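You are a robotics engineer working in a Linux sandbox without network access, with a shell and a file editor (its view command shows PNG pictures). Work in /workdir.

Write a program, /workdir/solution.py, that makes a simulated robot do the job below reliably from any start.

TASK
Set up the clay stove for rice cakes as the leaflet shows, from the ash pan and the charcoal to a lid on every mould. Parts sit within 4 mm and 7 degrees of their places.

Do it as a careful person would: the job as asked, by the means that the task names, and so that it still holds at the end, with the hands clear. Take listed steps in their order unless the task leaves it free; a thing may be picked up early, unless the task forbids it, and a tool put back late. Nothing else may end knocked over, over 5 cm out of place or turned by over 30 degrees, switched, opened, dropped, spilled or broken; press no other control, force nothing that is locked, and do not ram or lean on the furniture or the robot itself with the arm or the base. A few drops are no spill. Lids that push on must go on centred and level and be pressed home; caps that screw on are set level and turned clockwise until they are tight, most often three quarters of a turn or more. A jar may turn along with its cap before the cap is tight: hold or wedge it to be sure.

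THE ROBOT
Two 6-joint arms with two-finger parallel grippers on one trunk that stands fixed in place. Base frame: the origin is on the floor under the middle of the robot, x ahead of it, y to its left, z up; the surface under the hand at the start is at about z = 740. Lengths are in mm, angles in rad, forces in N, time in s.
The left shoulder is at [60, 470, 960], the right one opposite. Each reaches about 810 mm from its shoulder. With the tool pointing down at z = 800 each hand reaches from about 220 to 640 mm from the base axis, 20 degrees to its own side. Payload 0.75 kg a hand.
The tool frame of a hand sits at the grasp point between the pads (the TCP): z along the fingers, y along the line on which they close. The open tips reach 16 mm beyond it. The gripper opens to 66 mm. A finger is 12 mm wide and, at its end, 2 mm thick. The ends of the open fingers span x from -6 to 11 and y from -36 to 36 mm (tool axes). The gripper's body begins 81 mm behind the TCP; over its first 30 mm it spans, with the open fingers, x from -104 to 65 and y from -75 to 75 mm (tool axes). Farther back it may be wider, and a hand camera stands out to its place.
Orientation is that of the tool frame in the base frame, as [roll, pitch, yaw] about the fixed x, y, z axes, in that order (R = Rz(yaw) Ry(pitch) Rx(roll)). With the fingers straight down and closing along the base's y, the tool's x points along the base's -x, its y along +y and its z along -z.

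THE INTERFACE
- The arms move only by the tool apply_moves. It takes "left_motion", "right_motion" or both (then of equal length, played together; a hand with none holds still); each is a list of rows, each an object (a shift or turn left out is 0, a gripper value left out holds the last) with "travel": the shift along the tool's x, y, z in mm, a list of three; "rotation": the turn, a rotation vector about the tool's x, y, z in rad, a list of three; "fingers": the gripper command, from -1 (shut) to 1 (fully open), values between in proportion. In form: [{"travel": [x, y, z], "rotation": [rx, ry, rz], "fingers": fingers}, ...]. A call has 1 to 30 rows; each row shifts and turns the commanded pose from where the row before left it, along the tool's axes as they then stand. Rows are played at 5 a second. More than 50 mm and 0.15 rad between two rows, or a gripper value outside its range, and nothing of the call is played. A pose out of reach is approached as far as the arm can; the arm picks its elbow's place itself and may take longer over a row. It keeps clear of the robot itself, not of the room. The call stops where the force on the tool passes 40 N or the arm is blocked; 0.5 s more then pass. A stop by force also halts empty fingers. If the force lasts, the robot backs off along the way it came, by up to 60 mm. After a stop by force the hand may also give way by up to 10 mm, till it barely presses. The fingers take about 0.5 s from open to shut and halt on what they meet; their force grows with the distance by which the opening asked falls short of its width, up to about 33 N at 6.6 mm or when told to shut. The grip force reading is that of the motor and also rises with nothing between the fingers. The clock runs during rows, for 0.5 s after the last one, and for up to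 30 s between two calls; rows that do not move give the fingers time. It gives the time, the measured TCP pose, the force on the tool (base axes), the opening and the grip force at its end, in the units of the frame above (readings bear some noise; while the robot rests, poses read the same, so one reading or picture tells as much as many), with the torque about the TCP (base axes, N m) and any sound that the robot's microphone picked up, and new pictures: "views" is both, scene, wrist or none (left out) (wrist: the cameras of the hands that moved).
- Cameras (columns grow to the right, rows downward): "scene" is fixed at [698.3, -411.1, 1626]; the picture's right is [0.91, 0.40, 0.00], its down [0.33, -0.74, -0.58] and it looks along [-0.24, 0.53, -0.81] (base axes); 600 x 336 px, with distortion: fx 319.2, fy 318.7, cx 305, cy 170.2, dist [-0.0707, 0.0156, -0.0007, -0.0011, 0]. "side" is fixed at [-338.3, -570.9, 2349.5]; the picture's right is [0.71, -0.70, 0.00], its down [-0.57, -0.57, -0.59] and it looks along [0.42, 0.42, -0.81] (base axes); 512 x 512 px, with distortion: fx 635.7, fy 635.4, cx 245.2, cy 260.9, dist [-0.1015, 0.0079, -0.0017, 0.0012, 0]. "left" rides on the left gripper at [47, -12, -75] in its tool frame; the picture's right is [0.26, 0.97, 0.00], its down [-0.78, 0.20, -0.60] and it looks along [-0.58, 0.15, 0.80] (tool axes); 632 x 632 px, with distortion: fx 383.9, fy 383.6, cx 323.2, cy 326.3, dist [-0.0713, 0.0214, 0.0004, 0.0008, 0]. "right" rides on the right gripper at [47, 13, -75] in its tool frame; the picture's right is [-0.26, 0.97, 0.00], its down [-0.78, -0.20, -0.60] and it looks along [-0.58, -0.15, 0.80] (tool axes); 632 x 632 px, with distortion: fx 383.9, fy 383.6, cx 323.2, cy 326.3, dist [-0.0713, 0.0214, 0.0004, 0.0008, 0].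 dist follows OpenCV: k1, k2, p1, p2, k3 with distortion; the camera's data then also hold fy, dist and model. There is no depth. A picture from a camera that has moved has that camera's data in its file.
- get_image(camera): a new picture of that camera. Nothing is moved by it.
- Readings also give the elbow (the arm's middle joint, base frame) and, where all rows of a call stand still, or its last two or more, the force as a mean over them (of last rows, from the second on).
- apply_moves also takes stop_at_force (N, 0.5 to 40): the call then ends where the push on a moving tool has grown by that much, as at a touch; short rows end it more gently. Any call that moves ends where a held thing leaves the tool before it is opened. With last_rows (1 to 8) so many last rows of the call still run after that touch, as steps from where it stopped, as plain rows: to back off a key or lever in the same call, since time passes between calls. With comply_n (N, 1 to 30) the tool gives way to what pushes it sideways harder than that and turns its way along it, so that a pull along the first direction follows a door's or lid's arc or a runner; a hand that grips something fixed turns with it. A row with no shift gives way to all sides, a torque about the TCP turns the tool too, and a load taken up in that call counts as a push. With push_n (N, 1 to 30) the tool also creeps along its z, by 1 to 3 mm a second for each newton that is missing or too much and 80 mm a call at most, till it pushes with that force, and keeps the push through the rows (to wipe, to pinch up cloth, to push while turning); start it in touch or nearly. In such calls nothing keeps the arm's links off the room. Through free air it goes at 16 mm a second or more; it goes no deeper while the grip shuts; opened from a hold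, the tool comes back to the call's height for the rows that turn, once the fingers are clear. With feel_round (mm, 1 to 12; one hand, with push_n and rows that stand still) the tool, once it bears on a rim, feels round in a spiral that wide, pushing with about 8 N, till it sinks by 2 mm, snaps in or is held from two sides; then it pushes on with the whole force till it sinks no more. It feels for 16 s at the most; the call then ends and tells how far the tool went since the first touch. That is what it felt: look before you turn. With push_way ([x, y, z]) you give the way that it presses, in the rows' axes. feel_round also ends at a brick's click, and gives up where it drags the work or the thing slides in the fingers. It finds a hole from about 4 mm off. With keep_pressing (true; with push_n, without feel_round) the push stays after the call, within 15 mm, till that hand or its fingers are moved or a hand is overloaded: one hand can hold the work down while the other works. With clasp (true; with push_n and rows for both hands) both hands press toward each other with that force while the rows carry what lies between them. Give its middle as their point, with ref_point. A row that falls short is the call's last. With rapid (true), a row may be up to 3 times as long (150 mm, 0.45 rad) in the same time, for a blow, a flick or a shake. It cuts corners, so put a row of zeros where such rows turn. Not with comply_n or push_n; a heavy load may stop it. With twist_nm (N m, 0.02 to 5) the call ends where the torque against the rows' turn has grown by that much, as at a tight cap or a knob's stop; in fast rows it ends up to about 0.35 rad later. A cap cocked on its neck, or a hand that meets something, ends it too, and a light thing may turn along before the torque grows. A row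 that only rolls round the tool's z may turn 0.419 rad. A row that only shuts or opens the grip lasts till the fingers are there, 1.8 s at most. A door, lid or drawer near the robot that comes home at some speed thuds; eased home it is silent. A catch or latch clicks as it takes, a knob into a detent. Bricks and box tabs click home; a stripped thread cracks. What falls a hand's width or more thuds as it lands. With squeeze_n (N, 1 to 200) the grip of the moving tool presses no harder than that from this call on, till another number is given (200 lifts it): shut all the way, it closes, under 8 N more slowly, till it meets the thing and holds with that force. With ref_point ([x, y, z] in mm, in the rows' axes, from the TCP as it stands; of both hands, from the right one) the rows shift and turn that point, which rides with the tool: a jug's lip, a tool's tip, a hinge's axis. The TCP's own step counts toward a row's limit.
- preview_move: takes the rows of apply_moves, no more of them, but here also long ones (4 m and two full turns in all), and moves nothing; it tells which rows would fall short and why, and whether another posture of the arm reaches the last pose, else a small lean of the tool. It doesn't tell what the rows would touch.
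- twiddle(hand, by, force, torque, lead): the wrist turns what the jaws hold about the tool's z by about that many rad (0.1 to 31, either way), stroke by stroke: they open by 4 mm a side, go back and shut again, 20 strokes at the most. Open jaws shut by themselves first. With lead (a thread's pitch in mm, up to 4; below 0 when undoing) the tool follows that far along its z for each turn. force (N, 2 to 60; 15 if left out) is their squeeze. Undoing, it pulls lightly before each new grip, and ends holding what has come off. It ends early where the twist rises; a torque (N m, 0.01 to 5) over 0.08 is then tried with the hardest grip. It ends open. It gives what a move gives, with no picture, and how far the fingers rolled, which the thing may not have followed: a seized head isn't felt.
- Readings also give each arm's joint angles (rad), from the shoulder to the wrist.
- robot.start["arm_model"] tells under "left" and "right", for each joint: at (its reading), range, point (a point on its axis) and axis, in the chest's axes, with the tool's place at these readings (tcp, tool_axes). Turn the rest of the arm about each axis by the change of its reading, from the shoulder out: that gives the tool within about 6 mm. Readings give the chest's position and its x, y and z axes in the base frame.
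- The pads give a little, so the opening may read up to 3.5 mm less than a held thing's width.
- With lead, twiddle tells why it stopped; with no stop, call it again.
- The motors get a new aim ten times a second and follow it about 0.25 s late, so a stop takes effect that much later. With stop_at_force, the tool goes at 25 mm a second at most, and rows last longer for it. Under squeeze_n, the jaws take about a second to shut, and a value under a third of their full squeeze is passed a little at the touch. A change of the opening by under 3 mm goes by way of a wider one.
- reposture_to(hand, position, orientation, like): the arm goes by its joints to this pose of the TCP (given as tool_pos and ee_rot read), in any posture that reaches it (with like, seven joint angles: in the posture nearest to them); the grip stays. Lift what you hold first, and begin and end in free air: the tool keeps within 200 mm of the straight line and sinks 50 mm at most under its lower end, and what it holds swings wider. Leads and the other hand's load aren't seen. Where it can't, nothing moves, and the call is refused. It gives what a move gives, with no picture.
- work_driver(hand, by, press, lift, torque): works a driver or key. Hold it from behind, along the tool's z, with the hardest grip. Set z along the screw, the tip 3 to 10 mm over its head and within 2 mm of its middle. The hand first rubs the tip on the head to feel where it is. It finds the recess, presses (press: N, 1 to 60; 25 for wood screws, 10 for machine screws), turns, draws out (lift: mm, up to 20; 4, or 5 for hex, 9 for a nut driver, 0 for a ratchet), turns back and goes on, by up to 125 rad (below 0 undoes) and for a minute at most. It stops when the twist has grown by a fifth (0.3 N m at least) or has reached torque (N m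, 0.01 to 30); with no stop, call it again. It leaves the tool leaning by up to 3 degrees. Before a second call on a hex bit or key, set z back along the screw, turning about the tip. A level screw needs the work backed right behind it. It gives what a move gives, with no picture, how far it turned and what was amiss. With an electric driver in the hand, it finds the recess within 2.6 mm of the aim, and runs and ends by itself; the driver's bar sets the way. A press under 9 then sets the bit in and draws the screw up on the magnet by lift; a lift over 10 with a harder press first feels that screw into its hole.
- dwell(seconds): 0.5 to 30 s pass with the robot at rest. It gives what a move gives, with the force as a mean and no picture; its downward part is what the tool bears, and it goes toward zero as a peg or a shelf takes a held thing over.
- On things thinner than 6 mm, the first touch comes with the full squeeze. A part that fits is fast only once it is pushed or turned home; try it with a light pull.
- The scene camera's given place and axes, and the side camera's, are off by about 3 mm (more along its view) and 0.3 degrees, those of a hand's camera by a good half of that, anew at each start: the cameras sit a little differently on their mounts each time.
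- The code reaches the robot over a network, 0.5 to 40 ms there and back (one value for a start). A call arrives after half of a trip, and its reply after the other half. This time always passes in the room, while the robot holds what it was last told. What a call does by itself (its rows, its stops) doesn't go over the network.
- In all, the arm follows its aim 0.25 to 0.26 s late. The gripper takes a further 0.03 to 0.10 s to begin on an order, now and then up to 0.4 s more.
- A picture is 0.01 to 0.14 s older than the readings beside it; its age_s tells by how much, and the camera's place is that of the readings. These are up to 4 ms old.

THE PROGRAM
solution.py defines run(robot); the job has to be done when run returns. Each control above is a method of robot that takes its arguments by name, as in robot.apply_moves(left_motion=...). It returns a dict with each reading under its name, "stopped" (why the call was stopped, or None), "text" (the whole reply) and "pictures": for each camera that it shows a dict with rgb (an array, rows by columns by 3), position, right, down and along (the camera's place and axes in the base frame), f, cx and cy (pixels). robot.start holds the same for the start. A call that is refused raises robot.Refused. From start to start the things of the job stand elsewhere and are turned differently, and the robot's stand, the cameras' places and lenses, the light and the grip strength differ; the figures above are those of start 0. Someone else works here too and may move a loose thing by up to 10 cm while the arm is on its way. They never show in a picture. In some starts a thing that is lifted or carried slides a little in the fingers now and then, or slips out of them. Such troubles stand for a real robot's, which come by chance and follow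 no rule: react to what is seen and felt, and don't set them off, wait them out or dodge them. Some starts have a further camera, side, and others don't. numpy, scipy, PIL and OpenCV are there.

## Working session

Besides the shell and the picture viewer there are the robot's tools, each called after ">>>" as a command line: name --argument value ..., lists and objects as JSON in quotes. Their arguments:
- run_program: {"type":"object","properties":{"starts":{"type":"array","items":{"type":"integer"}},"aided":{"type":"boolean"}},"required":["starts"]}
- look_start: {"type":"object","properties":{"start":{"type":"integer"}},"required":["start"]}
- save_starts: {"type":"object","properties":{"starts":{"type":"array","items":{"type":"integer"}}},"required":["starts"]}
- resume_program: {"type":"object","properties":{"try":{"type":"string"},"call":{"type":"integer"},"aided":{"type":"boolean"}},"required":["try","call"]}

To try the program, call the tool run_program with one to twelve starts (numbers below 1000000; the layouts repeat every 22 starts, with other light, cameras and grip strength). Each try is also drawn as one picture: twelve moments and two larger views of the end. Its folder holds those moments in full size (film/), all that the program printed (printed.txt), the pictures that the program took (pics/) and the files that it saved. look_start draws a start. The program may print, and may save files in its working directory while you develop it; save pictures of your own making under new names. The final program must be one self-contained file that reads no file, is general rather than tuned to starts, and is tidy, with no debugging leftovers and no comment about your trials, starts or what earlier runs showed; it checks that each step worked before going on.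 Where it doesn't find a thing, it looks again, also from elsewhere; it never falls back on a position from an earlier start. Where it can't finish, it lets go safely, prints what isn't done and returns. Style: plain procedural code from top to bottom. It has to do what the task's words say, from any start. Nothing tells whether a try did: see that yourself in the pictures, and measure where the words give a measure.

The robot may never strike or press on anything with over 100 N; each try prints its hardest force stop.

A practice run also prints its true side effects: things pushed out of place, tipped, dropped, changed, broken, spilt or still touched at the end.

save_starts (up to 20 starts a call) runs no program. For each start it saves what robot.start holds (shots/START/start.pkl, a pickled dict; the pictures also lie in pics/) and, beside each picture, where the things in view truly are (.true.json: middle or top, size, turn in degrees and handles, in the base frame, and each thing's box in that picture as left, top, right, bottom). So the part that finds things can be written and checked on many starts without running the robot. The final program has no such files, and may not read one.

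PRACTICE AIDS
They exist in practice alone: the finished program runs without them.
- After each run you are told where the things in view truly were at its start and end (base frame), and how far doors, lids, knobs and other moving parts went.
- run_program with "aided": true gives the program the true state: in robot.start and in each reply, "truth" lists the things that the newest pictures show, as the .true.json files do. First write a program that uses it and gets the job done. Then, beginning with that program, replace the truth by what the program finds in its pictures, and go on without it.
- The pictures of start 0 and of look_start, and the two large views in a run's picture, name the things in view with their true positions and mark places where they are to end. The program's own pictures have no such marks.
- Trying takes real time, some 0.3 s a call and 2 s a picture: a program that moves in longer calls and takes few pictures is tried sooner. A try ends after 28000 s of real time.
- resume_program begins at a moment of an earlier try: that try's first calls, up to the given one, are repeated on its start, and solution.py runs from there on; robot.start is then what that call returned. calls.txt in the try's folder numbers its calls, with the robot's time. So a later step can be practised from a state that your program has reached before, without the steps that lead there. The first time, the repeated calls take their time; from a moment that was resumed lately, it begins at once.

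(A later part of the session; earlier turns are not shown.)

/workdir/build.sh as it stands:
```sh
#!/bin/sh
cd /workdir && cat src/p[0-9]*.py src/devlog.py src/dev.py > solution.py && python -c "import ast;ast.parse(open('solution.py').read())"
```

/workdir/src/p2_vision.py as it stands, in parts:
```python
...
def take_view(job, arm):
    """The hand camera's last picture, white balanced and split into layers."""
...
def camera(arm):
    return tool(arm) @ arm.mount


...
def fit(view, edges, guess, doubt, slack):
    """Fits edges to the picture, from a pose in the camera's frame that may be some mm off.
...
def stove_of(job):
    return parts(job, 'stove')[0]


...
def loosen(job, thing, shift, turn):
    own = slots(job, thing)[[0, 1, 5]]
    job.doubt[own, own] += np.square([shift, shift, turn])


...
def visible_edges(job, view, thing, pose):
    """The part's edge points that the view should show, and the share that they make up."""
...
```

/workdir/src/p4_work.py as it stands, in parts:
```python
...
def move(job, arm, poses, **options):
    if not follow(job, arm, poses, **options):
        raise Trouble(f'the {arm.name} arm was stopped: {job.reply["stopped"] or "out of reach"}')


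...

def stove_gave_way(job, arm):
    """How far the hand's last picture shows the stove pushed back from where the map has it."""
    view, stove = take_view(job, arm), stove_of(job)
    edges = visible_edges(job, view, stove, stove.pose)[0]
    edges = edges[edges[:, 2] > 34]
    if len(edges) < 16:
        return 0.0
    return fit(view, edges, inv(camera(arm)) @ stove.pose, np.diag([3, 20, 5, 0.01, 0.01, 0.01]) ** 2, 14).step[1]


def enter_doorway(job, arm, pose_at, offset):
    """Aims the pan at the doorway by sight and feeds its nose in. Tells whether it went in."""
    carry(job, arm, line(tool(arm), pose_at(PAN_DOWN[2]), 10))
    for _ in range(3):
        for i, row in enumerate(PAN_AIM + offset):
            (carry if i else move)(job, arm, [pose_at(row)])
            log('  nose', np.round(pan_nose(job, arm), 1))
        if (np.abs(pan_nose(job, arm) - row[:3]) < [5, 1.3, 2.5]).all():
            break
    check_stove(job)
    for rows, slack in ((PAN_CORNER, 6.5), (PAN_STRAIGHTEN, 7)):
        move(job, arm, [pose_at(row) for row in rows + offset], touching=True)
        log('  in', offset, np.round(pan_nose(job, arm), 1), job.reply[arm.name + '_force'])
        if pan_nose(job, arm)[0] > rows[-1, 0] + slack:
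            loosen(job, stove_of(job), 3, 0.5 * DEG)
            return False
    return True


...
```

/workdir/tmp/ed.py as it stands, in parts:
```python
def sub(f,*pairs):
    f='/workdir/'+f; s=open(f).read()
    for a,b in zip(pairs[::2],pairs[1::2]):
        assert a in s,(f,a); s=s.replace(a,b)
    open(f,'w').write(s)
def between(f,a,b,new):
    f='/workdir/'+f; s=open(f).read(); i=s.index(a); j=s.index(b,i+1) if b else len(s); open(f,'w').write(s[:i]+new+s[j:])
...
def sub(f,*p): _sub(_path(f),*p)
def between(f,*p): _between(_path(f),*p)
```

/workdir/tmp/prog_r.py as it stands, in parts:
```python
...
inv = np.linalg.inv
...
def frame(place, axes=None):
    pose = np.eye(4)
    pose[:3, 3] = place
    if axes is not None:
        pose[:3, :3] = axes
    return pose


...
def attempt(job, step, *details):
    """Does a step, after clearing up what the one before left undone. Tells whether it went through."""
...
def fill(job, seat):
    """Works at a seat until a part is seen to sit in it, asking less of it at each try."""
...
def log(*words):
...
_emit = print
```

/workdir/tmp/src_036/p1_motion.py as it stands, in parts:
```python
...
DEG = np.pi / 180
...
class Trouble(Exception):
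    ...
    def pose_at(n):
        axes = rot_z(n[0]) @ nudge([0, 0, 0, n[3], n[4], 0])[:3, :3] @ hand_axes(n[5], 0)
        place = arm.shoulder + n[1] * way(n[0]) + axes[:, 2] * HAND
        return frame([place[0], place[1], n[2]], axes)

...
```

```bash
cd /workdir; cat src/p5_main.py; cat tmp/pane4.py; cat src/dev.py src/devlog.py
```

```text
# ---------------------------------------------------------------- the job

def list_seats():
    """The places to fill, in the leaflet's order. Each lies on the stove or on the part in another."""
    def seat(kind, under, pose, entry, play=0.0):
        return Record(kind=kind, under=under, pose=pose, entry=entry, play=play, part=None, searches=0)

    plate = seat('plate', None, frame(LEVEL['plate'] * UP), 15)
    moulds = [seat('mould', plate, frame(hole + (LEVEL['mould'] - LEVEL['plate']) * UP), 16, 0.8) for hole in HOLES]
    lids = [seat('lid', mould, frame((LEVEL['lid'] - LEVEL['mould']) * UP), 10, 1.5) for mould in moulds]
    return [seat('pan', None, PAN_HOME, 0), seat('basket', None, frame(LEVEL['basket'] * UP), 13), plate] + moulds + lids


def seat_pose(job, seat):
    return upright(place(seat.under.part if seat.under else stove_of(job))) @ seat.pose


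def astray(job, point):
    """How far a point is, sideways, from where the nearest mould stands when all is centred."""
    return min(((point - hole) * [1, 1, 0] for hole in carried(upright(stove_of(job).pose), HOLES)), key=norm)


def aim_at(job, seat):
    """The seat's pose, moved within its play so as to make up for the parts below."""
    pose = seat_pose(job, seat)
    off = astray(job, pose[:3, 3])
    return shifted(pose, -off * min(0.6, seat.play / (norm(off) + 1e-9)))


def misfit(job, thing, seat):
    """How far the part is from its seat, as a share of the 4 mm and 7 degrees allowed.

    The plate is judged at its holes, as their places depend on its turn. The doorway guides the pan,
    so its depth counts most.
    """
    off = inv(seat_pose(job, seat)) @ place(thing)
    turn = 0 if is_round(thing.kind) else wrap(bearing(off[:3, 0]), np.pi)
    shift = norm(off[:3, 3] * ([0.4, 0.8, 0.4] if thing.kind == 'pan' else [1, 1, 0.7])) + 67 * abs(turn) * (thing.kind == 'plate')
    if seat.under:
        shift = max(shift, norm(astray(job, spot(thing))))
    log('  sits', thing.kind, np.round(off[:3, 3], 1), 'astray %.1f' % norm(astray(job, spot(thing))), 'lean', round(lean_of(off) / DEG, 1), 'turn', round(turn / DEG, 1), job, next((a for a in job.arms if a.view and a.view.time == thing.seen), None), thing)
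    return max(shift / 4, max(abs(turn), lean_of(off)) / (7 * DEG))


def claim(job, seat, allowed):
    """Gives the seat to a part that was seen to sit in it, if there is one."""
    for thing in parts(job, seat.kind):
        if thing.base and thing.seen and not thing.seated and not thing.misses and misfit(job, thing, seat) < allowed:
            seat.part, thing.seated = thing, True
            return True
    return False


def plan_relay(job, thing, target, tilts, drop):
    """A plan that brings a part to a spot from which an arm can take it on to the target, or None."""
    ways, options = fetches(job, thing), []
    if not ways:
        return None
    shoulders = easiest(ways)[1].arm.shoulder, nearer_arm(job, target).shoulder
    spots = free_spots(job, thing.kind, lambda point: sum(norm(point - shoulder) ** 4 for shoulder in shoulders), thing)
    for pose in [on_table(target @ pan_drawn(135))] * (thing.kind == 'pan') + spots:
        first, moved = len(options) < 4 and plan_move(job, ways, pose), imagined(thing.kind, pose)
        then = supposing(job, thing, moved)
        onward = first and plan_move(then, ways_to_take(then, moved, tilts, False), target, drop)
        options += [(first[0] + 2 * onward[0], first[1])] if onward else []
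    return easiest(options)


def plan_unblocking(job, thing):
    """A plan that moves the nearest small part that can be moved away from this one, or None."""
    others = [other for other in parts(job, 'mould') + parts(job, 'lid') if other is not thing and not other.base]
    for other in sorted(others, key=lambda other: norm(spot(other) - spot(thing))):
        best = norm(spot(other) - spot(thing)) < 200 and plan_clearing(job, other, lambda pose: norm(pose[:3, 3] - spot(thing)) > 220)
        if best:
            return best
    return None


def nearer_arm(job, pose):
    return min(job.arms, key=lambda arm: norm(arm.shoulder - pose[:3, 3]))


def choose(job, loose, target, tilts, drop):
    """A plan that brings one of the loose parts toward the target, and whether it leads right there.

    If none does, a part is first moved on the table. Only where that fails too are the margins round the hand cut.
    """
    loose = sorted(loose, key=lambda thing: norm(spot(thing) - nearer_arm(job, target).shoulder) - 1000 * (spot(thing)[2] > TABLE + 5))
    planners = (lambda thing: plan_move(job, ways_to_take(job, thing, tilts, False), target, drop),
                lambda thing: plan_relay(job, thing, target, tilts, drop), lambda thing: plan_unblocking(job, thing))
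    for daring in (0, 4, 9):
        for arm in job.arms:
            arm.daring = daring
        for planner in planners:
            best = next(filter(None, map(planner, loose)), None)
            if best:
                return best[1], planner is planners[0]
    for thing in loose:
        thing.misses = 1
    raise Trouble(f'no arm can bring the {loose[0].kind} to its place')


def tipping_pose(target, heading):
    return pinch(target[:3, 3] + 30 * UP, heading, 65 * DEG)


def best_tipping(job, arm, kind, hold, target, leaving):
    """The easiest heading at which the arm can hold a part over the target with the hand tilted far forward."""
    rings, poses = rings_besides(job, leaving), [(tipping_pose(target, heading), heading) for heading in ROUND]
    return easiest((effort(arm, [pose, backed_off(pose, 60)], OPEN, rings), heading) for pose, heading in poses)


def turn_up(job, thing):
    """Takes an overturned part with the hand tilted back, tilts the hand forward and lets the part tip onto its base."""
    spots = free_spots(job, 'basket', lambda point: norm(point - spot(thing)), thing)
    ends = [(best_tipping(job, nearer_arm(job, pose), None, None, pose, thing), pose) for pose in spots]
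    best = easiest((end[0] + 0.04 * norm(pose[:3, 3] - spot(thing)), pose) for end, pose in ends if end)
    if not best:
        raise Trouble(f'there is no room to turn the {thing.kind} up')
    plan, direct = choose(job, [thing], best[1], [-40 * DEG], best_tipping)
    if not direct:
        return shift_part(job, plan)
    arm, end = plan.arm, tipping_pose(plan.target, plan.turn)
    take(job, plan)
    go(job, arm, shifted(end, 30 * UP))
    check_hold(arm)
    move(job, arm, line(tool(arm), end, 10), touching=True)
    log('  tip', np.round(miss(arm, end), 1))
    note_fall(job, arm)
    grip(job, arm, OPEN)
    step_back(job, arm, 60)


def try_to_fill(job, seat, allowed):
    take_stock(job)
    if claim(job, seat, allowed):
        return
    if all(thing.seated for thing in akin(job, seat.kind)):
        survey(job, [seat.kind])
    if all(thing.seated for thing in akin(job, seat.kind)):
        seat.searches += 1
        raise Trouble(f'no loose {seat.kind} was found')
    if all(thing.seated for thing in parts(job, seat.kind)):
        return turn_up(job, next(thing for thing in akin(job, seat.kind) if not thing.seated))
    if seat.kind == 'pan' and not any(thing.base for thing in job.things):
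        make_way_for_pan(job)
    tilts, drop = (TILTS[3:7], pan_way) if seat.kind == 'pan' else (TILTS[:6], best_drop)
    plan, direct = choose(job, [thing for thing in parts(job, seat.kind) if not thing.seated], seat_pose(job, seat), tilts, drop)
    if not direct:
        return shift_part(job, plan)
    if seat.kind == 'pan' and not plan.thing.base:
        check_doorway(job, plan)
    take(job, plan)
    thing = (slide_in if seat.kind == 'pan' else set_in)(job, plan, seat)
    thing.misses = int(not thing.seen)
    take_stock(job)
    claim(job, seat, allowed)


def attempt(job, step, *details):
    """Does a step, after clearing up what the one before left undone. Tells whether it went through."""
    try:
        if job.troubled:
            recover(job)
        job.troubled = False
        step(job, *details)
    except (Trouble, job.robot.Refused) as trouble:
        print(trouble)
        job.troubled = True
    return not job.troubled


def fill(job, seat):
    """Works at a seat until a part is seen to sit in it, asking less of it at each try."""
    job.kind = seat.kind
    for allowed in np.r_[np.linspace(0.42 if seat.kind == 'plate' else 0.7, 0.9, 10), [0.9] * 6]:
        if not seat.part and seat.searches < 2:
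            attempt(job, try_to_fill, seat, allowed)
    note_covers(job)
    return bool(seat.part)


def note_covers(job):
    """Marks the seated parts that others hide."""
    for seat in job.seats:
        above = [other for other in job.seats if other.under is seat or (seat.kind, other.kind) == ('basket', 'plate')]
        if seat.part:
            seat.part.covered = bool(above) and all(other.part for other in above)


def inspect(job, kind):
    """Looks afresh at the seated parts of a kind, and frees the seats of those that do not sit well."""
    seats = [seat for seat in job.seats if seat.kind == kind and seat.part and not seat.part.covered]
    for seat in seats:
        seat.part.seen = None
        loosen(job, seat.part, 2, 1.5 * DEG)
    for distance in (230, 280, 200):
        unseen = [seat.part for seat in seats if not seat.part.seen]
        if unseen and kind == 'pan':
            look_for(job, unseen[0], distance)
        elif unseen:
            look_at(job, np.mean([spot(thing) for thing in unseen], 0), distance)
    for seat in seats:
        if not seat.part.seen or misfit(job, seat.part, seat) > 0.9:
            print(f'a {kind} does not sit well')
            seat.part.seated, seat.part.misses, seat.part = False, int(not seat.part.seen), None
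    note_covers(job)


def find_parts(job):
    survey(job, COUNT)
    if not parts(job, 'stove'):
        raise Trouble('the stove was not found')
    job.stove_home = spot(stove_of(job)).copy()
    for arm in job.arms:
        arm.leaflet = job.stove_home[:2] + [150, 15]
    for thing in [thing for thing in job.things if leaflet_gap(job.arms[0], spot(thing)[None]) < 0]:
        forget(job, thing)
    survey(job, COUNT)
    job.field = cv2.convexHull(np.float32([spot(thing) + RADIUS[thing.kind] * way(a) for thing in job.things for a in ROUND])[:, :2].copy())
    find_doorway(job)
    job.stove_goal = stove_goal(job)


def set_up(job):
    """Fills the seats kind by kind and inspects them, and at last inspects the pan once more."""
    for kind in ('pan', 'basket', 'plate', 'mould', 'lid', 'pan'):
        seats = [seat for seat in job.seats if seat.kind == kind]
        for _ in range(3):
            if not all(seat.part or fill(job, seat) for seat in seats):
                return
            if kind not in ('basket', 'plate'):
                attempt(job, inspect, kind)
            if all(seat.part for seat in seats):
                break
        else:
            return


def withdraw(job):
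    for arm in job.arms:
        go(job, arm, PARKED[arm.name])
        arm.parked = True


def run(robot):
    job = Record(robot=robot, arms=[new_arm('left'), new_arm('right')], things=[], seats=list_seats(), kind=None,
                 troubled=False, last_turn=0.0, pulls=0, refusals=0, doubt=np.diag(np.tile(ERROR_SPREAD, 2) ** 2))
    note(job, robot.start)
    for arm in job.arms:
        arm.command = ideal_joints(arm, read_pose(job, arm))
        take_view(job, arm)
    if any(attempt(job, find_parts) for _ in range(3)):
        set_up(job)
    finish(job)


def finish(job):
    """Takes the hands clear and tells what is not done. A part that cannot be set down is let go low over what is below."""
    if not any(attempt(job, withdraw) for _ in range(3)):
        for arm in job.arms:
            if arm.held:
                rows = [{'travel': (read_pose(job, arm)[:3, :3].T @ [0, 0, -10]).tolist()}] * 30
                note(job, job.robot.apply_moves(**{arm.name + '_motion': rows}, stop_at_force=12))
                arm.command, arm.held = ideal_joints(arm, read_pose(job, arm)), None
            grip(job, arm, OPEN)
            lift_clear(job, arm)
    undone = [seat.kind for seat in job.seats if not seat.part]
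    print('Not done: ' + ', '.join(f'{undone.count(kind)} {kind}' for kind in COUNT if kind in undone) if undone else 'The stove is set up.')
from pane import *
P=program(); S=seqs(); R=[]
for s in S:
    if '029_start120' in s[0]['run']: continue
    for r in s[-2:]:
        out=-P.carried(P.inv(P.upright(r['stove'])@P.PAN_HOME)@r['tool']@r['after'],P.PAN_NOSE)[1]+77
        if not 112<out<127: continue
        row=[]
        for d in (0,10,20,28):
            job,arm,v=mkview(P,r); st=job.things[0]; st.pose=r['stove']@P.frame([0,-d,0]); st.sightings=1; st.misses=0
            row.append(P.stove_gave_way(job,arm))
        R.append(row)
R=np.array(R); print(len(R)); print(np.percentile(R,[0,5,25,50,75,95,100],axis=0).round(1))

# ---- development only: records all calls
import pickle as _pickle, copy as _copy, os as _os
np.set_printoptions(suppress=True, linewidth=200)
class _Rec:
    def __init__(s, robot):
        s._r = robot; s.start = robot.start; s.Refused = robot.Refused; s.log = []; s.states = {}; s._keep('start', {}, robot.start)
    def _keep(s, name, kw, r):
        d = {k: v for k, v in r.items() if k != 'pictures'}
        d['pictures'] = {c: {**{k: v for k, v in p.items() if k != 'rgb'}, 'hash': int(p['rgb'][::7, ::7].astype(np.int64).sum())} for c, p in (r.get('pictures') or {}).items()}
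        s.log.append((name, kw, d))
    def __getattr__(s, name):
        def call(**kw):
            r = getattr(s._r, name)(**kw); s._keep(name, kw, r); return r
        return call
def _emit(text):
    open('dev.txt', 'a').write('%d %s\n' % (len(_rec.log) - 1, text))
_print = print
def print(*words):
    _emit('!! ' + ' '.join(map(str, words))); _print(*words)
class _Pick(_pickle.Pickler):
    def persistent_id(s, o):
        return 'x' if o is _rec or (isinstance(o, Record) and (hasattr(o, 'layers') or hasattr(o, 'on_edge'))) or (isinstance(o, dict) and 'pictures' in o) else None
class _Unpick(_pickle.Unpickler):
    def persistent_load(s, p): return None
_try_to_fill = try_to_fill
def try_to_fill(job, seat, *a):
    import io
    f = io.BytesIO(); _Pick(f).dump(job); _rec.states[len(_rec.log) - 1] = f.getvalue()
    _try_to_fill(job, seat, *a)
_run = run
def run(robot):
    global _rec
    _rec = _Rec(robot)
    try:
        if robot.start['clock'] > 1:
            job = _Unpick(open('/workdir/tmp/resume.pkl', 'rb')).load(); job.robot = _rec; note(job, robot.start)
            _rec.states[0] = open('/workdir/tmp/resume.pkl', 'rb').read()
            set_up(job); finish(job)
        else:
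            _run(_rec)
    finally:
        _pickle.dump(_rec.log, open('log.pkl', 'wb')); _pickle.dump(_rec.states, open('states.pkl', 'wb'))
        _print('clock', _rec.log[-1][2]['clock'], 'calls', len(_rec.log))

# ---- development only: experiments chosen in tmp/exp_mode.py
if _os.path.exists('/workdir/tmp/exp_mode.py'):
    exec(open('/workdir/tmp/exp_mode.py').read())

# ---- development log
_job = [None]
_note = note
def note(job, reply):
    _job[0] = job; _note(job, reply)
def log(*words):
    out = []; job = _job[0]
    for w in words:
        if w is job or w is None: continue
        if hasattr(w, 'shoulder'):
            out.append(w.name[0].upper() + ' t%d' % round(np.arccos(min(1, -tool(w)[2, 2])) / DEG))
            if w.held: out.append('%s %s op %.1f' % (np.round(step_of(w.plan.hold @ w.grasp) / [1, 1, 1, DEG, DEG, DEG], 1), 'S%.2f' % w.held.found.support if w.held.seen == w.view.time else 'UNSEEN', w.opening))
            out.append('[' + ' '.join(t.kind[:2] + '%d' % (100 * t.found.support) for t in job.things if t.seen == w.view.time and (t.base or t.kind == 'stove')) + ']')
            out.append('miss:' + ','.join(t.kind for t in job.things if t.misses) if any(t.misses for t in job.things) else '')
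        elif hasattr(w, 'heading'): out.append('%s %s %s clock %d' % (w.thing.kind, np.round(spot(w.thing)).astype(int), 'S%.2f' % w.thing.found.support if w.thing.seen == w.arm.view.time else 'UNSEEN', job.reply['clock']))
        elif hasattr(w, 'kind'): out.append('S%.2f' % w.found.support if w.seen else 'UNSEEN')
        else: out.append(str(w))
    _emit(' '.join(o for o in out if o))
_emit = print
```

```bash
cd /workdir/tmp; cat ed.py; cat pane.py | head -60; cat > e130.py <<'EOF'
from ed import *
sub('p4', '''    return fit(view, edges, inv(camera(arm)) @ stove.pose, np.diag([3, 20, 5, 0.01, 0.01, 0.01]) ** 2, 14).step[1]
''', '''    doubt, seen_from = np.diag([3, 6, 4, 0.01, 0.01, 0.01]) ** 2, inv(camera(arm)) @ stove.pose
    fits = [(fit(view, edges, seen_from @ frame([0, back, 0]), doubt, 7), back) for back in (0, 9, 18, 27)]
    found, back = max(fits, key=lambda option: option[0].support - 0.003 * option[1])
    log('  gave', [(round(f.support, 2), round(b + f.step[1], 1)) for f, b in fits])
    return back + found.step[1] if found.support > 0.6 else 0.0
''')
EOF
python e130.py; cd ..; ./build.sh; cd tmp; python pane4.py 2>&1 | tail -60
```

```text
def sub(f,*pairs):
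    f='/workdir/'+f; s=open(f).read()
    for a,b in zip(pairs[::2],pairs[1::2]):
        assert a in s,(f,a); s=s.replace(a,b)
    open(f,'w').write(s)
def between(f,a,b,new):
    f='/workdir/'+f; s=open(f).read(); i=s.index(a); j=s.index(b,i+1) if b else len(s); open(f,'w').write(s[:i]+new+s[j:])
import glob as _g
_sub,_between=sub,between
def _path(f): return f if '/' in f else 'src/'+_g.glob(f'/workdir/src/{f}_*.py')[0].split('/')[-1]
def sub(f,*p): _sub(_path(f),*p)
def between(f,*p): _between(_path(f),*p)
from rp import *
import sys,itertools
def seqs():
    S=[]
    for f in sorted(glob.glob('/workdir/tmp/panv/*.pkl')):
        R=[r for r in pickle.load(open(f,'rb')) if 'after' in r and r['width']>8]
        S+=[list(g) for _,g in itertools.groupby(R,key=lambda r:r['hold'])]
    return S
def mkview(P,r):
    arm=P.new_arm(r['name']); arm.mount,arm.mount_known,arm.opening,arm.white=r['mount'],True,r['opening'],r['white']
    job=P.Record(reply={'pictures':{r['name']:r['pic']},'clock':1.0},things=[P.Record(kind='stove',pose=r['stove'],base=None)])
    arm.held=P.Record(kind='pan',mass=0.15); arm.T=r['tool']; P.tool=lambda a:a.T
    return job,arm,P.take_view(job,arm)
def nose(P,r,grasp): return P.carried(r['first']@grasp,[0,77,22])-[0,77,22]
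def evaluate(P,S,show=True):
    jumps=[];sups=[]
    for s in S:
        g=s[0]['before']; row=[]
        for r in s:
            job,arm,v=mkview(P,r); arm.grasp=g.copy(); P.sight_held(job,v); g=arm.grasp; r['new']=g; r['found']=arm.held.found if arm.held.seen else None
            out=-P.carried(P.inv(P.upright(r['stove'])@P.PAN_HOME)@r['tool']@g,P.PAN_NOSE)[1]+77
            row.append((nose(P,r,g),arm.held.found.support if arm.held.seen else 0,out))
        d=np.array([b[0]-a[0] for a,b in zip(row,row[1:])]).reshape(-1,3); jumps+=d.tolist(); sups+=[x[1] for x in row]
        if show and len(d) and (show==2 or np.abs(d[:,[0,2]]).max()>1.8): print(s[0]['run'],s[0]['call'],' '.join('(%.1f %.1f|%d)'%(x[0][0],x[0][2],x[1]*100) for x in row))
    J=np.abs(np.array(jumps)); print('jump side',np.percentile(J[:,0],[50,90,97,100]).round(2),'rise',np.percentile(J[:,2],[50,90,97,100]).round(2),'support',np.percentile(sups,[0,3,10,50]).round(2))
def crop(P,r,grasp=None,found=None,size=110,zoom=4):
    job,arm,v=mkview(P,r); grasp=r['after'] if grasp is None else grasp; pose=P.inv(r['mount'])@grasp
    c=P.project(v,P.carried(pose,[0,40,22])); x0,y0=(c-size/2+[25,0]).astype(int)
    im=(255*(np.clip(v.rgb,0,255)/255)**.7).astype(np.uint8)[y0:y0+size,x0:x0+size]; im=cv2.resize(im,None,fx=zoom,fy=zoom,interpolation=cv2.INTER_CUBIC)
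    if found is not None:
        for p,o in zip(P.project(v,P.carried(found.pose,found.edges[:,:3])),found.on_edge): cv2.circle(im,(int(((p[0]-x0)*zoom+(zoom-1)/2)*16),int(((p[1]-y0)*zoom+(zoom-1)/2)*16)),24,(0,255,0) if o else (255,0,255),-1,cv2.LINE_AA,4)
    im=im[::-1,::-1].copy(); cv2.putText(im,'%s %d'%(r['run'][:3]+r['run'][9:],r['call']),(5,20),0,.6,(255,255,0),2); return im
if __name__=='__main__':
    P=program(); S=seqs(); print(len(S),sum(map(len,S))); evaluate(P,S)
    ims=[crop(P,s[3],s[3]['new'],s[3]['found']) for s in S if len(s)>4][-16:]
    montage(ims,cols=4,size=400)
  gave [(np.float64(1.0), np.float64(-0.0)), (np.float64(1.0), np.float64(0.4)), (np.float64(1.0), np.float64(1.2)), (np.float64(0.64), np.float64(15.8))]
  gave [(np.float64(0.82), np.float64(2.4)), (np.float64(1.0), np.float64(10.4)), (np.float64(0.91), np.float64(11.9)), (np.float64(0.91), np.float64(12.4))]
  gave [(np.float64(0.62), np.float64(10.4)), (np.float64(0.81), np.float64(12.1)), (np.float64(0.86), np.float64(21.5)), (np.float64(0.86), np.float64(22.0))]
  gave [(np.float64(0.53), np.float64(14.8)), (np.float64(0.53), np.float64(17.3)), (np.float64(0.79), np.float64(19.3)), (np.float64(0.84), np.float64(29.6))]
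  gave [(np.float64(0.79), np.float64(-0.4)), (np.float64(0.86), np.float64(4.2)), (np.float64(0.72), np.float64(11.3)), (np.float64(0.69), np.float64(12.7))]
  gave [(np.float64(0.74), np.float64(7.4)), (np.float64(0.74), np.float64(11.4)), (np.float64(0.67), np.float64(18.2)), (np.float64(0.7), np.float64(21.6))]
  gave [(np.float64(0.72), np.float64(15.9)), (np.float64(0.72), np.float64(17.3)), (np.float64(0.68), np.float64(21.9)), (np.float64(0.64), np.float64(30.0))]
  gave [(np.float64(0.28), np.float64(1.8)), (np.float64(0.68), np.float64(24.1)), (np.float64(0.64), np.float64(25.6)), (np.float64(0.64), np.float64(36.4))]
  gave [(np.float64(0.78), np.float64(-1.7)), (np.float64(0.67), np.float64(15.2)), (np.float64(0.7), np.float64(16.4)), (np.float64(0.7), np.float64(18.5))]
  gave [(np.float64(0.73), np.float64(7.1)), (np.float64(0.73), np.float64(8.4)), (np.float64(0.62), np.float64(25.1)), (np.float64(0.65), np.float64(26.3))]
  gave [(np.float64(0.65), np.float64(15.6)), (np.float64(0.65), np.float64(17.3)), (np.float64(0.65), np.float64(18.6)), (np.float64(0.61), np.float64(35.0))]
  gave [(np.float64(0.27), np.float64(-1.1)), (np.float64(0.59), np.float64(24.2)), (np.float64(0.59), np.float64(26.0)), (np.float64(0.55), np.float64(32.5))]
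  gave [(np.float64(1.0), np.float64(0.3)), (np.float64(1.0), np.float64(0.6)), (np.float64(1.0), np.float64(0.9)), (np.float64(0.56), np.float64(15.6))]
  gave [(np.float64(1.0), np.float64(10.1)), (np.float64(1.0), np.float64(10.3)), (np.float64(1.0), np.float64(10.6)), (np.float64(1.0), np.float64(11.0))]
  gave [(np.float64(0.43), np.float64(-4.4)), (np.float64(0.91), np.float64(21.1)), (np.float64(0.91), np.float64(21.9)), (np.float64(0.91), np.float64(22.4))]
  gave [(np.float64(0.48), np.float64(2.3)), (np.float64(0.48), np.float64(3.8)), (np.float64(0.9), np.float64(29.7)), (np.float64(0.9), np.float64(30.1))]
  gave [(np.float64(1.0), np.float64(0.5)), (np.float64(1.0), np.float64(0.7)), (np.float64(1.0), np.float64(1.0)), (np.float64(0.56), np.float64(16.2))]
  gave [(np.float64(1.0), np.float64(10.3)), (np.float64(1.0), np.float64(10.6)), (np.float64(1.0), np.float64(10.8)), (np.float64(1.0), np.float64(11.1))]
  gave [(np.float64(0.42), np.float64(2.7)), (np.float64(0.54), np.float64(6.7)), (np.float64(0.96), np.float64(20.7)), (np.float64(0.96), np.float64(21.0))]
  gave [(np.float64(0.45), np.float64(1.2)), (np.float64(0.5), np.float64(8.8)), (np.float64(0.95), np.float64(29.8)), (np.float64(0.95), np.float64(30.2))]
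  gave [(np.float64(1.0), np.float64(0.6)), (np.float64(1.0), np.float64(1.0)), (np.float64(1.0), np.float64(1.3)), (np.float64(0.7), np.float64(14.1))]
  gave [(np.float64(1.0), np.float64(10.0)), (np.float64(1.0), np.float64(10.5)), (np.float64(1.0), np.float64(10.9)), (np.float64(1.0), np.float64(11.2))]
  gave [(np.float64(0.4), np.float64(-0.8)), (np.float64(1.0), np.float64(19.9)), (np.float64(1.0), np.float64(20.5)), (np.float64(1.0), np.float64(20.9))]
  gave [(np.float64(0.53), np.float64(-1.4)), (np.float64(0.37), np.float64(9.1)), (np.float64(1.0), np.float64(28.0)), (np.float64(1.0), np.float64(28.5))]
  gave [(np.float64(1.0), np.float64(0.8)), (np.float64(1.0), np.float64(1.2)), (np.float64(1.0), np.float64(1.5)), (np.float64(0.74), np.float64(13.8))]
  gave [(np.float64(1.0), np.float64(10.3)), (np.float64(1.0), np.float64(10.8)), (np.float64(1.0), np.float64(11.2)), (np.float64(1.0), np.float64(11.5))]
  gave [(np.float64(0.45), np.float64(4.0)), (np.float64(1.0), np.float64(20.3)), (np.float64(1.0), np.float64(20.7)), (np.float64(1.0), np.float64(21.1))]
  gave [(np.float64(0.45), np.float64(3.2)), (np.float64(0.45), np.float64(14.0)), (np.float64(0.95), np.float64(28.3)), (np.float64(0.95), np.float64(28.8))]
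  gave [(np.float64(0.93), np.float64(-0.8)), (np.float64(0.93), np.float64(-0.5)), (np.float64(0.93), np.float64(-0.2)), (np.float64(0.47), np.float64(14.1))]
  gave [(np.float64(0.97), np.float64(8.6)), (np.float64(0.97), np.float64(9.1)), (np.float64(0.94), np.float64(9.4)), (np.float64(0.94), np.float64(9.7))]
  gave [(np.float64(0.71), np.float64(11.8)), (np.float64(0.93), np.float64(18.6)), (np.float64(0.93), np.float64(18.9)), (np.float64(0.93), np.float64(19.3))]
  gave [(np.float64(0.74), np.float64(19.0)), (np.float64(0.7), np.float64(19.7)), (np.float64(0.85), np.float64(26.6)), (np.float64(0.85), np.float64(27.0))]
  gave [(np.float64(0.94), np.float64(-1.1)), (np.float64(0.94), np.float64(-0.8)), (np.float64(0.94), np.float64(-0.4)), (np.float64(0.52), np.float64(13.0))]
  gave [(np.float64(0.67), np.float64(-1.2)), (np.float64(0.97), np.float64(8.9)), (np.float64(0.97), np.float64(9.2)), (np.float64(0.97), np.float64(9.6))]
  gave [(np.float64(0.63), np.float64(7.2)), (np.float64(0.59), np.float64(8.1)), (np.float64(1.0), np.float64(18.9)), (np.float64(1.0), np.float64(19.1))]
  gave [(np.float64(0.44), np.float64(4.3)), (np.float64(0.6), np.float64(16.1)), (np.float64(0.56), np.float64(16.7)), (np.float64(0.96), np.float64(26.9))]
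  gave [(np.float64(1.0), np.float64(0.5)), (np.float64(1.0), np.float64(0.8)), (np.float64(1.0), np.float64(1.1)), (np.float64(0.46), np.float64(15.8))]
  gave [(np.float64(1.0), np.float64(10.0)), (np.float64(1.0), np.float64(10.4)), (np.float64(1.0), np.float64(10.7)), (np.float64(1.0), np.float64(10.9))]
  gave [(np.float64(0.62), np.float64(9.8)), (np.float64(0.62), np.float64(10.7)), (np.float64(1.0), np.float64(20.2)), (np.float64(1.0), np.float64(20.6))]
  gave [(np.float64(0.63), np.float64(14.1)), (np.float64(0.6), np.float64(17.9)), (np.float64(0.6), np.float64(18.8)), (np.float64(0.97), np.float64(28.2))]
  gave [(np.float64(1.0), np.float64(0.7)), (np.float64(1.0), np.float64(1.0)), (np.float64(1.0), np.float64(1.2)), (np.float64(0.47), np.float64(15.9))]
  gave [(np.float64(0.94), np.float64(10.0)), (np.float64(0.94), np.float64(10.3)), (np.float64(0.94), np.float64(10.7)), (np.float64(0.94), np.float64(10.9))]
  gave [(np.float64(0.45), np.float64(5.7)), (np.float64(0.83), np.float64(20.0)), (np.float64(0.86), np.float64(20.2)), (np.float64(0.86), np.float64(20.5))]
  gave [(np.float64(0.43), np.float64(-2.4)), (np.float64(0.38), np.float64(6.8)), (np.float64(0.81), np.float64(29.1)), (np.float64(0.81), np.float64(29.6))]
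  gave [(np.float64(1.0), np.float64(0.3)), (np.float64(1.0), np.float64(0.6)), (np.float64(1.0), np.float64(1.0)), (np.float64(0.52), np.float64(15.9))]
  gave [(np.float64(1.0), np.float64(10.0)), (np.float64(1.0), np.float64(10.3)), (np.float64(1.0), np.float64(10.6)), (np.float64(1.0), np.float64(10.9))]
  gave [(np.float64(0.63), np.float64(3.7)), (np.float64(1.0), np.float64(19.8)), (np.float64(1.0), np.float64(20.1)), (np.float64(1.0), np.float64(20.5))]
  gave [(np.float64(0.36), np.float64(-0.0)), (np.float64(0.61), np.float64(12.4)), (np.float64(0.93), np.float64(27.8)), (np.float64(0.96), np.float64(28.1))]
  gave [(np.float64(1.0), np.float64(-0.3)), (np.float64(1.0), np.float64(0.1)), (np.float64(1.0), np.float64(0.4)), (np.float64(0.53), np.float64(15.7))]
  gave [(np.float64(1.0), np.float64(9.4)), (np.float64(1.0), np.float64(9.7)), (np.float64(1.0), np.float64(10.0)), (np.float64(1.0), np.float64(10.3))]
  gave [(np.float64(0.6), np.float64(4.6)), (np.float64(0.97), np.float64(19.4)), (np.float64(0.97), np.float64(19.7)), (np.float64(0.97), np.float64(20.0))]
  gave [(np.float64(0.32), np.float64(0.8)), (np.float64(0.61), np.float64(12.7)), (np.float64(0.96), np.float64(27.5)), (np.float64(0.96), np.float64(27.7))]
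84
[[-5.   3.6 12.5  0. ]
 [-1.2  7.2 15.7 26.6]
 [-0.5  9.2 19.2 27.5]
 [ 0.1  9.7 19.7 27.8]
 [ 0.5 10.1 20.2 28.3]
 [ 0.9 10.5 20.7 29.6]
 [ 4.2 10.8 21.5 36.3]]
```

```bash
cd /workdir/tmp; cat > e131.py <<'EOF'
from ed import *
between('p4', 'def stove_gave_way', 'def enter_doorway', '''def note_shove(job, arm):
    """Moves the stove on the map if the hand's last picture shows that the pan has pushed it back."""
    view, stove = take_view(job, arm), stove_of(job)
    edges = visible_edges(job, view, stove, stove.pose)[0]
    edges, doubt = edges[edges[:, 2] > 34], np.diag([3, 6, 4, 0.01, 0.01, 0.01]) ** 2
    if len(edges) >= 16:
        fits = [(fit(view, edges, inv(camera(arm)) @ stove.pose @ frame([0, back, 0]), doubt, 7), back) for back in (0, 9, 18, 27)]
        found, back = max(fits, key=lambda option: option[0].support - 0.003 * option[1])
        log('  shove', len(edges), ' '.join('%.2f:%.1f' % (f.support, b + f.step[1]) for f, b in fits))
        if found.support > 0.6 and back + found.step[1] > 6:
            stove.pose = stove.pose @ frame([0, back + found.step[1], 0])
            loosen(job, stove, 4, 2 * DEG)


''')
sub('p4', '''        move(job, arm, [pose_at(row) for row in rows + offset], touching=True)
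        log('  in',''', '''        move(job, arm, [pose_at(row) for row in rows + offset], touching=True, picture=True)
        note_shove(job, arm)
        log('  in',''')
EOF
python e131.py; cd ..; ./build.sh; cat src/p1_motion.py
```

```text
"""Sets up the clay stove: ash pan, charcoal basket, mould plate, seven moulds, seven lids.

Lengths are in mm and angles in rad. Poses are 4 x 4 matrices in the base frame.
The hand cameras find the parts and, while they do, calibrate the arms.
"""
from itertools import islice, takewhile
from types import SimpleNamespace as Record

import cv2
import numpy as np
from scipy.spatial.transform import Rotation

DEG = np.pi / 180
TABLE = 740.0
UP = np.array([0.0, 0.0, 1.0])
ROUND = np.arange(24) * 15 * DEG
inv = np.linalg.inv
norm = np.linalg.norm


class Trouble(Exception):
    """A step that could not be done."""


# ---------------------------------------------------------------- poses

def rot_x(a):
    c, s = np.cos(a), np.sin(a)
    return np.array([[1, 0, 0], [0, c, -s], [0, s, c]])


def rot_y(a):
    c, s = np.cos(a), np.sin(a)
    return np.array([[c, 0, s], [0, 1, 0], [-s, 0, c]])


def rot_z(a):
    c, s = np.cos(a), np.sin(a)
    return np.array([[c, -s, 0], [s, c, 0], [0, 0, 1]])


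def frame(place, axes=None):
    pose = np.eye(4)
    pose[:3, 3] = place
    if axes is not None:
        pose[:3, :3] = axes
    return pose


def nudge(step):
    """The pose of a shift and a rotation vector."""
    return frame(step[:3], cv2.Rodrigues(np.array(step[3:], float))[0])


def step_of(pose):
    return np.r_[pose[:3, 3], Rotation.from_matrix(pose[:3, :3]).as_rotvec()]


def adjoint(pose):
    """Turns a small step given in this pose's own axes into one in the axes that hold it."""
    axes = pose[:3, :3]
    return np.block([[axes, np.cross(pose[:3, 3], axes.T).T], [np.zeros((3, 3)), axes]])


def carried(pose, points):
    return np.asarray(points, float) @ pose[:3, :3].T + pose[:3, 3]


def shifted(pose, by):
    return frame(by) @ pose


def spun(pose, point, angle):
    """The pose, turned about the vertical through a point."""
    return frame(point, rot_z(angle)) @ frame(-point) @ pose


def wrap(angle, period=2 * np.pi):
    return (angle + period / 2) % period - period / 2


def way(angle):
    return np.array([np.cos(angle), np.sin(angle), 0.0])


def bearing(vector):
    return np.arctan2(vector[1], vector[0])


def lean_of(pose):
    return np.arccos(np.clip(pose[2, 2], -1, 1))


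def upright(pose, turn=0.0):
    return frame(pose[:3, 3], rot_z(bearing(pose[:3, 0]) + turn))


def on_table(pose):
    return frame([*pose[:2, 3], TABLE], upright(pose)[:3, :3])


def hand_axes(heading, tilt):
    """Fingers down, camera looking toward the heading, finger tips swung that way by the tilt."""
    return rot_z(heading) @ rot_y(-tilt) @ np.diag([-1.0, 1.0, -1.0])


# ---------------------------------------------------------------- arm model

SHOULDERS = {'left': np.array([60.0, 470.0, 960.0]), 'right': np.array([60.0, -470.0, 960.0])}
JOINT_SIGNS = {'left': np.array([-1, 1, 1, -1, 1, -1]), 'right': np.ones(6)}
JOINT_LOW = np.array([-2.9, -1.7, 0.42, -2.4, 0.16, -2.88])
JOINT_HIGH = np.array([2.9, 1.218, 3.0, 2.4, 2.15, 2.88])
UPPER_ARM, CRANK, FOREARM, HAND = np.hypot(60, 300), np.arctan2(60, 300), 300.0, 199.7
TOOL_AXES = np.array([[0.0, 0, 1], [0, 1, 0], [-1, 0, 0]])
WRIST_REACH = 602.0

# Spread of an arm's unknown errors: joint zeros, joint scales, sag per N m, sag per N m of
# the load, shoulder place and lean, link lengths, tool place and lean, and a local rest.
ERROR_SPREAD = np.r_[np.array([1, 1, 1.2, 2.5, 2.5, 2.5]) * DEG, np.full(6, 0.004),
                     np.array([0.1, 0.15, 0.6, 0.6]) * DEG, np.array([0.15, 0.2, 0.8, 0.8]) * DEG,
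                     [10, 10, 10, 0.3 * DEG, 0.3 * DEG], [3, 3], [2, 2, 2, 0.3 * DEG, 0.3 * DEG],
                     np.full(3, 0.6), np.full(3, 0.12 * DEG)]
ERRORS = len(ERROR_SPREAD)


def links(q, longer=(0.0, 0.0)):
    """Joint axes, elbow, wrist and tool pose, from the shoulder."""
    waist = rot_z(q[0])
    upper = waist @ rot_y(q[1] + CRANK)
    elbow = upper[:, 2] * (UPPER_ARM + longer[0])
    fore = waist @ rot_y(q[1] + q[2] - np.pi / 2)
    wrist = elbow + fore[:, 0] * (FOREARM + longer[1])
    hand = fore @ rot_x(q[3]) @ rot_y(q[4])
    axes = np.array([UP, waist[:, 1], waist[:, 1], fore[:, 0], hand[:, 1], hand[:, 0]])
    return axes, elbow, wrist, frame(wrist + hand[:, 0] * HAND, hand @ rot_x(q[5]) @ TOOL_AXES)


def ideal_pose(arm, q):
    return shifted(links(q)[3], arm.shoulder)


def ideal_joints(arm, pose):
    wrist = pose[:3, 3] - pose[:3, 2] * HAND - arm.shoulder
    span = np.clip(norm(wrist), 50, UPPER_ARM + FOREARM - 0.1)
    waist = bearing(wrist)
    rise = np.arccos((UPPER_ARM ** 2 + span ** 2 - FOREARM ** 2) / (2 * UPPER_ARM * span))
    shoulder = np.arctan2(np.hypot(wrist[0], wrist[1]), wrist[2]) - rise - CRANK
    elbow = np.arccos((span ** 2 - UPPER_ARM ** 2 - FOREARM ** 2) / (2 * UPPER_ARM * FOREARM)) + CRANK
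    m = (rot_z(waist) @ rot_y(shoulder + elbow - np.pi / 2)).T @ pose[:3, :3] @ TOOL_AXES.T
    return np.array([waist, shoulder, elbow, np.arctan2(m[1, 0], -m[2, 0]),
                     np.arccos(np.clip(m[0, 0], -1, 1)), np.arctan2(m[0, 1], m[0, 2])])


def torques(arm, q):
    """Joint torques (N m) from the arm's own weight and from its load."""
    axes, elbow, wrist, tool = links(q)
    pivots = np.array([np.zeros(3), np.zeros(3), elbow, wrist, wrist, wrist])

    def of(mass, place, joints):
        lever = (place - pivots) / 1000
        return 9.81 * mass * (axes[:, 1] * lever[:, 0] - axes[:, 0] * lever[:, 1]) * (np.arange(6) < joints)

    own = of(0.8, 0.7 * elbow, 2) + of(0.7, 0.45 * elbow + 0.55 * wrist, 3) + of(0.75, carried(tool, [-8, 0, -110]), 6)
    load = of(arm.held.mass, carried(tool, arm.grasp[:3, 3]), 6) if arm.held else np.zeros(6)
    return own, load


def true_pose(arm, q, errors=None, weight=None):
    """Where the tool truly is at these joint readings, by the calibration so far."""
    e = arm.errors if errors is None else errors
    own, load = weight or torques(arm, q)
    bent = q + e[:6] + e[6:12] * (q - [0, 0.3, 1.7, 0, 1.2, 0])
    bent[1:5] += e[12:16] * (own - [0, 6, 2.7, 0, 0, 0])[1:5] + e[16:20] * load[1:5]
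    base = nudge(np.r_[arm.shoulder + e[20:23], e[23:25], 0])
    return base @ links(bent, e[25:27])[3] @ nudge(np.r_[e[27:32], 0] + e[32:])


def joints_for(arm, pose, rounds=3):
    """Joint readings that put the tool truly at this pose."""
    aim = pose
    for _ in range(rounds):
        q = ideal_joints(arm, aim)
        aim = ideal_pose(arm, q) @ inv(true_pose(arm, q)) @ pose
    return ideal_joints(arm, aim)


def joint_room(q):
    return min((q - JOINT_LOW).min(), (JOINT_HIGH - q).min())


def within_reach(arm, pose):
    """The pose, drawn toward the shoulder as far as the arm's length demands."""
    wrist = pose[:3, 3] - pose[:3, 2] * HAND - arm.shoulder
    beyond = norm(wrist[:2]) - np.sqrt(max((WRIST_REACH - 8) ** 2 - wrist[2] ** 2, 1e4))
    return shifted(pose, -max(beyond, 0) * way(bearing(wrist)))


def tool(arm):
    return true_pose(arm, arm.q)


# ---------------------------------------------------------------- moving

# A joint comes to rest short of its command by: a constant, friction, sag, friction that
# grows with the weight, and sag from the load. These are first guesses; the arm learns its own.
LAG_GUESS = DEG * np.array([[0, 0.2, 0, 0, 0], [0, 0.2, -0.1, 0.16, -0.9], [0, 0.25, 0, 0.08, -0.9],
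                            [0, 0.25, 0, 0, -1.5], [0, 0.4, 0, 0, -1.5], [0, 0.3, 0, 0, 0]])
LAG_SPREAD = DEG * np.array([0.4, 0.15, 0.08, 0.04, 0.5])
STICKING = 0.12 * DEG


def new_arm(name):
    return Record(name=name, shoulder=SHOULDERS[name], errors=np.zeros(ERRORS), held=None, grasp=None,
                  lag=LAG_GUESS.copy(), lag_doubt=np.tile(np.diag(LAG_SPREAD ** 2), (6, 1, 1)),
                  going=np.zeros(6), adrift=True, white=np.full(3, 170.0), mount=None, mount_known=False,
                  looked_from=np.eye(4), view=None, parked=False, failed_at=[], daring=0.0, leaflet=np.array([700.0, 400.0]))


def note(job, reply):
    job.reply = reply
    for arm in job.arms:
        arm.q = np.delete(reply[arm.name + '_joint angles'], 2) * JOINT_SIGNS[arm.name]
        arm.opening = reply[arm.name + '_opening']


def read_pose(job, arm):
    turn = Rotation.from_euler('xyz', job.reply[arm.name + '_ee_rot'])
    return frame(job.reply[arm.name + '_tool_pos'], turn.as_matrix())


def lag_terms(arm, q, going):
    own, load = torques(arm, q)
    return np.c_[np.ones(6), going, own, going * np.abs(own), load]


def learn_lag(arm, driven):
    terms = lag_terms(arm, arm.q, arm.going)
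    for j in np.flatnonzero(driven):
        doubt = arm.lag_doubt[j] + np.diag([0.06 * DEG, 0.04 * DEG, 0, 0, 0]) ** 2
        gain = doubt @ terms[j] / (terms[j] @ doubt @ terms[j] + (0.1 * DEG) ** 2)
        arm.lag[j] += gain * np.clip(arm.command[j] - arm.q[j] - terms[j] @ arm.lag[j], -DEG, DEG)
        arm.lag_doubt[j] = doubt - np.outer(gain, terms[j] @ doubt)


def resting_command(arm):
    """The command under which the arm stays where it is and presses on nothing."""
    q = np.clip(arm.q, JOINT_LOW, JOINT_HIGH)
    return q + (lag_terms(arm, q, np.zeros(6)) * arm.lag).sum(1)


def anchor(job, arm):
    """Makes the arm's command known again by sending it to where it is. For free air only."""
    command = resting_command(arm)
    pose = ideal_pose(arm, command)
    try:
        note(job, job.robot.reposture_to(hand=arm.name, position=pose[:3, 3].tolist(),
                                         orientation=Rotation.from_matrix(pose[:3, :3]).as_euler('xyz').tolist(),
                                         like=np.insert(command * JOINT_SIGNS[arm.name], 2, 0).tolist()))
    except job.robot.Refused:
        return
    arm.command, arm.adrift = command, False


def send(job, arm, rows, views='none'):
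    """Plays rows. Returns False where an arm was stopped or fell short, which changes its command."""
    note(job, job.robot.apply_moves(**{arm.name + '_motion': rows}, views=views))
    halted = job.reply['stopped'] or 'out of reach' in job.reply['text']
    for each in job.arms:
        if halted and (each is arm or each.name in str(job.reply['stopped'])):
            each.command, each.adrift = ideal_joints(each, read_pose(job, each)), True
    return not halted


def play(job, arm, commands, opening=None, picture=False):
    """Plays joint commands as rows. Tells whether all of them were played."""
    poses, rows = [ideal_pose(arm, q) for q in [arm.command] + commands], []
    for start, end in zip(poses, poses[1:]):
        whole = step_of(inv(start) @ end)
        count = int(max(norm(whole[:3]) / 47, norm(whole[3:]) / 0.142)) + 1
        travel, turn = whole[:3] / count, whole[3:] / count
        rows += [{'travel': Rotation.from_rotvec(-i * turn).apply(travel).tolist(), 'rotation': turn.tolist()} for i in range(count)]
    arm.command = commands[-1]
    rows += [{}] * picture
    if opening is not None:
        rows[0]['fingers'] = opening / 33 - 1
    return all(send(job, arm, rows[i:i + 30], 'wrist' if picture and i + 30 >= len(rows) else 'none') for i in range(0, len(rows), 30))


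def follow(job, arm, poses, touching=False, **options):
    """Leads the tool through true poses, commanding each joint beyond its friction."""
    expected, command, commands = arm.q.copy(), arm.command.copy(), []
    driven = np.zeros(6, bool)
    for pose in poses:
        q = joints_for(arm, pose)
        moves = np.abs(q - expected) > STICKING
        arm.going = np.where(moves, np.sign(q - expected), arm.going)
        expected = np.where(moves, q, expected)
        command = np.where(moves, q + (lag_terms(arm, q, arm.going) * arm.lag).sum(1), command)
        commands.append(command)
        driven |= moves
    arm.parked = False
    done = play(job, arm, commands, **options)
    if done and not touching and not arm.adrift:
        learn_lag(arm, driven)
    return done


def eased(count):
    """Shares of a way that start and end gently."""
    pace = np.minimum(1, 0.45 * np.minimum(np.arange(count) + 1, count - np.arange(count)))
    return np.cumsum(pace) / pace.sum()


def line(start, end, pace=20.0):
    turn = step_of(inv(start) @ end)[3:]
    shift = end[:3, 3] - start[:3, 3]
    count = int(max(norm(shift) / pace, norm(turn) / 0.09) + 0.6) + 1
    return [shifted(start @ nudge(np.r_[0, 0, 0, turn * t]), shift * t) for t in eased(count)]


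def swing(arm, start, end, pace=42.0):
    """A way round the shoulder on which height, tilt and wrist roll change evenly."""
    def numbers(pose):
        wrist = pose[:3, 3] - pose[:3, 2] * HAND - arm.shoulder
        own = rot_z(-bearing(wrist)) @ pose[:3, :3]
        lean = np.cross(-UP, own[:, 2])
        lean *= np.arccos(np.clip(-own[2, 2], -1, 1)) / max(norm(lean), 1e-9)
        upright = nudge(np.r_[0, 0, 0, -lean])[:3, :3] @ own
        return np.r_[bearing(wrist), norm(wrist[:2]), pose[2, 3], lean[:2], bearing(-upright[:, 0])]

    def pose_at(n):
        axes = rot_z(n[0]) @ nudge([0, 0, 0, n[3], n[4], 0])[:3, :3] @ hand_axes(n[5], 0)
        place = arm.shoulder + n[1] * way(n[0]) + axes[:, 2] * HAND
        return frame([place[0], place[1], n[2]], axes)

    a, b = numbers(start), numbers(end)
    gap = b - a
    length = norm([gap[0] * max(a[1], b[1]), gap[1], gap[2]]) + HAND * norm(gap[3:5])
    count = int(max(length / pace, norm([gap[0] + gap[5], gap[3], gap[4]]) / 0.13) + 1.5) + 1
    return [pose_at(a + gap * t) for t in eased(count)]


def miss(arm, pose):
    return tool(arm)[:3, 3] - pose[:3, 3]


def grip(job, arm, opening):
    """Sets the fingers to an opening and gives them time."""
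    send(job, arm, [{'fingers': opening / 33 - 1}])
```

```bash
cd /workdir/tmp; cat exp_mode_d36.py | head -60; cat chk.py
```

```text
exec(open('/workdir/tmp/exp_drop.py').read())
def set_up(job):
    rng = np.random.default_rng(int(abs(job.robot.start['left_tool_pos'][0] * 10 + job.robot.start['right_tool_pos'][1] * 1000)))
    _drop.at = None
    if not fill(job, job.seats[2]): return
    job.seats[0].part = job.seats[1].part = Record(covered=True)
    for seat in job.seats[3:]:
        if seat.under and not seat.under.part: continue
        if job.reply['clock'] > 1500: break
        _drop.at = rng.uniform(20, 150) if rng.random() < 0.7 else None
        seat.searches = 1
        if not fill(job, seat): print('GAVE UP', seat.kind, _odd(job))
# end state against the truth, and the troubles, for the runs with a given number
import sys,glob,pickle,re,numpy as np
for d in sorted(sum((glob.glob(f'/workdir/runs/{a}*') for a in sys.argv[1:]),[]),key=lambda d:(d.split('_')[0],int(d.split('start')[-1]))):
    try: L=pickle.load(open(d+'/log.pkl','rb'))
    except Exception: print(d,'no log'); continue
    T=[e[2]['truth'] for e in L if e[2].get('truth')]
    txt=open(d+'/dev.txt').read().split('\n'); tr=[l[:70] for l in txt if '!!' in l and 'set up' not in l]
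    out=''
    if T:
        T=T[-1]; st=[t for t in T if t['name']=='clay stove']; pl=[t for t in T if t['name']=='mould plate']
        if st and pl:
            st,pl=st[0],pl[0]; c=np.array(st['centre'][:2]); a=np.radians(st['yaw']); R=np.array([[np.cos(a),np.sin(a)],[-np.sin(a),np.cos(a)]])
            H=np.array([[0,0]]+[67.8*np.array([np.cos(x),np.sin(x)]) for x in np.radians(30+60*np.arange(6))]); E={}
            for t in T:
                p=R@(t['centre'][:2]-c); n=t['name'].split()[-1]
                e={'pan':np.hypot(p[0],p[1]+74.3),'basket':np.hypot(*p),'plate':np.hypot(*p)}.get(n,np.linalg.norm(H-p,axis=1).min())
                if n!='stove': E.setdefault(n,[]).append((round(float(e),1),t['tilt']))
            out=' '.join(f'{n} {max(v)[0]}/{max(x[1] for x in v)}' for n,v in E.items())+' dyaw %d'%((pl['yaw']-st['yaw']+90)%180-90)
    ins=[l for l in txt if '  in [' in l]
    print(d.split('/')[-1],'L%d'%(int(d.split('start')[-1])%22),int(L[-1][2]['clock']),'s',out,'| in',len(ins),'| takes',sum(' take ' in l for l in txt),'|',tr[:4],len(tr))
```

```bash
cd /workdir/tmp; cat > exp_mode_high.py <<'EOF'
_enter = enter_doorway
_n = [0]
def enter_doorway(job, arm, pose_at, offset):
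    _n[0] += 1
    if _n[0] == 1:
        k = int(abs(job.robot.start['left_tool_pos'][0] * 10)) % 3
        offset = np.array([(0, 9, 0, 0), (0, 14, 0, 0), (0, -8, 0, 0)][k])
        _emit('forced offset %s' % offset)
    return _enter(job, arm, pose_at, offset)
def set_up(job):
    fill(job, job.seats[0])
    attempt(job, inspect, 'pan')
EOF
cp exp_mode_high.py exp_mode.py
```

```text
(no output)
```

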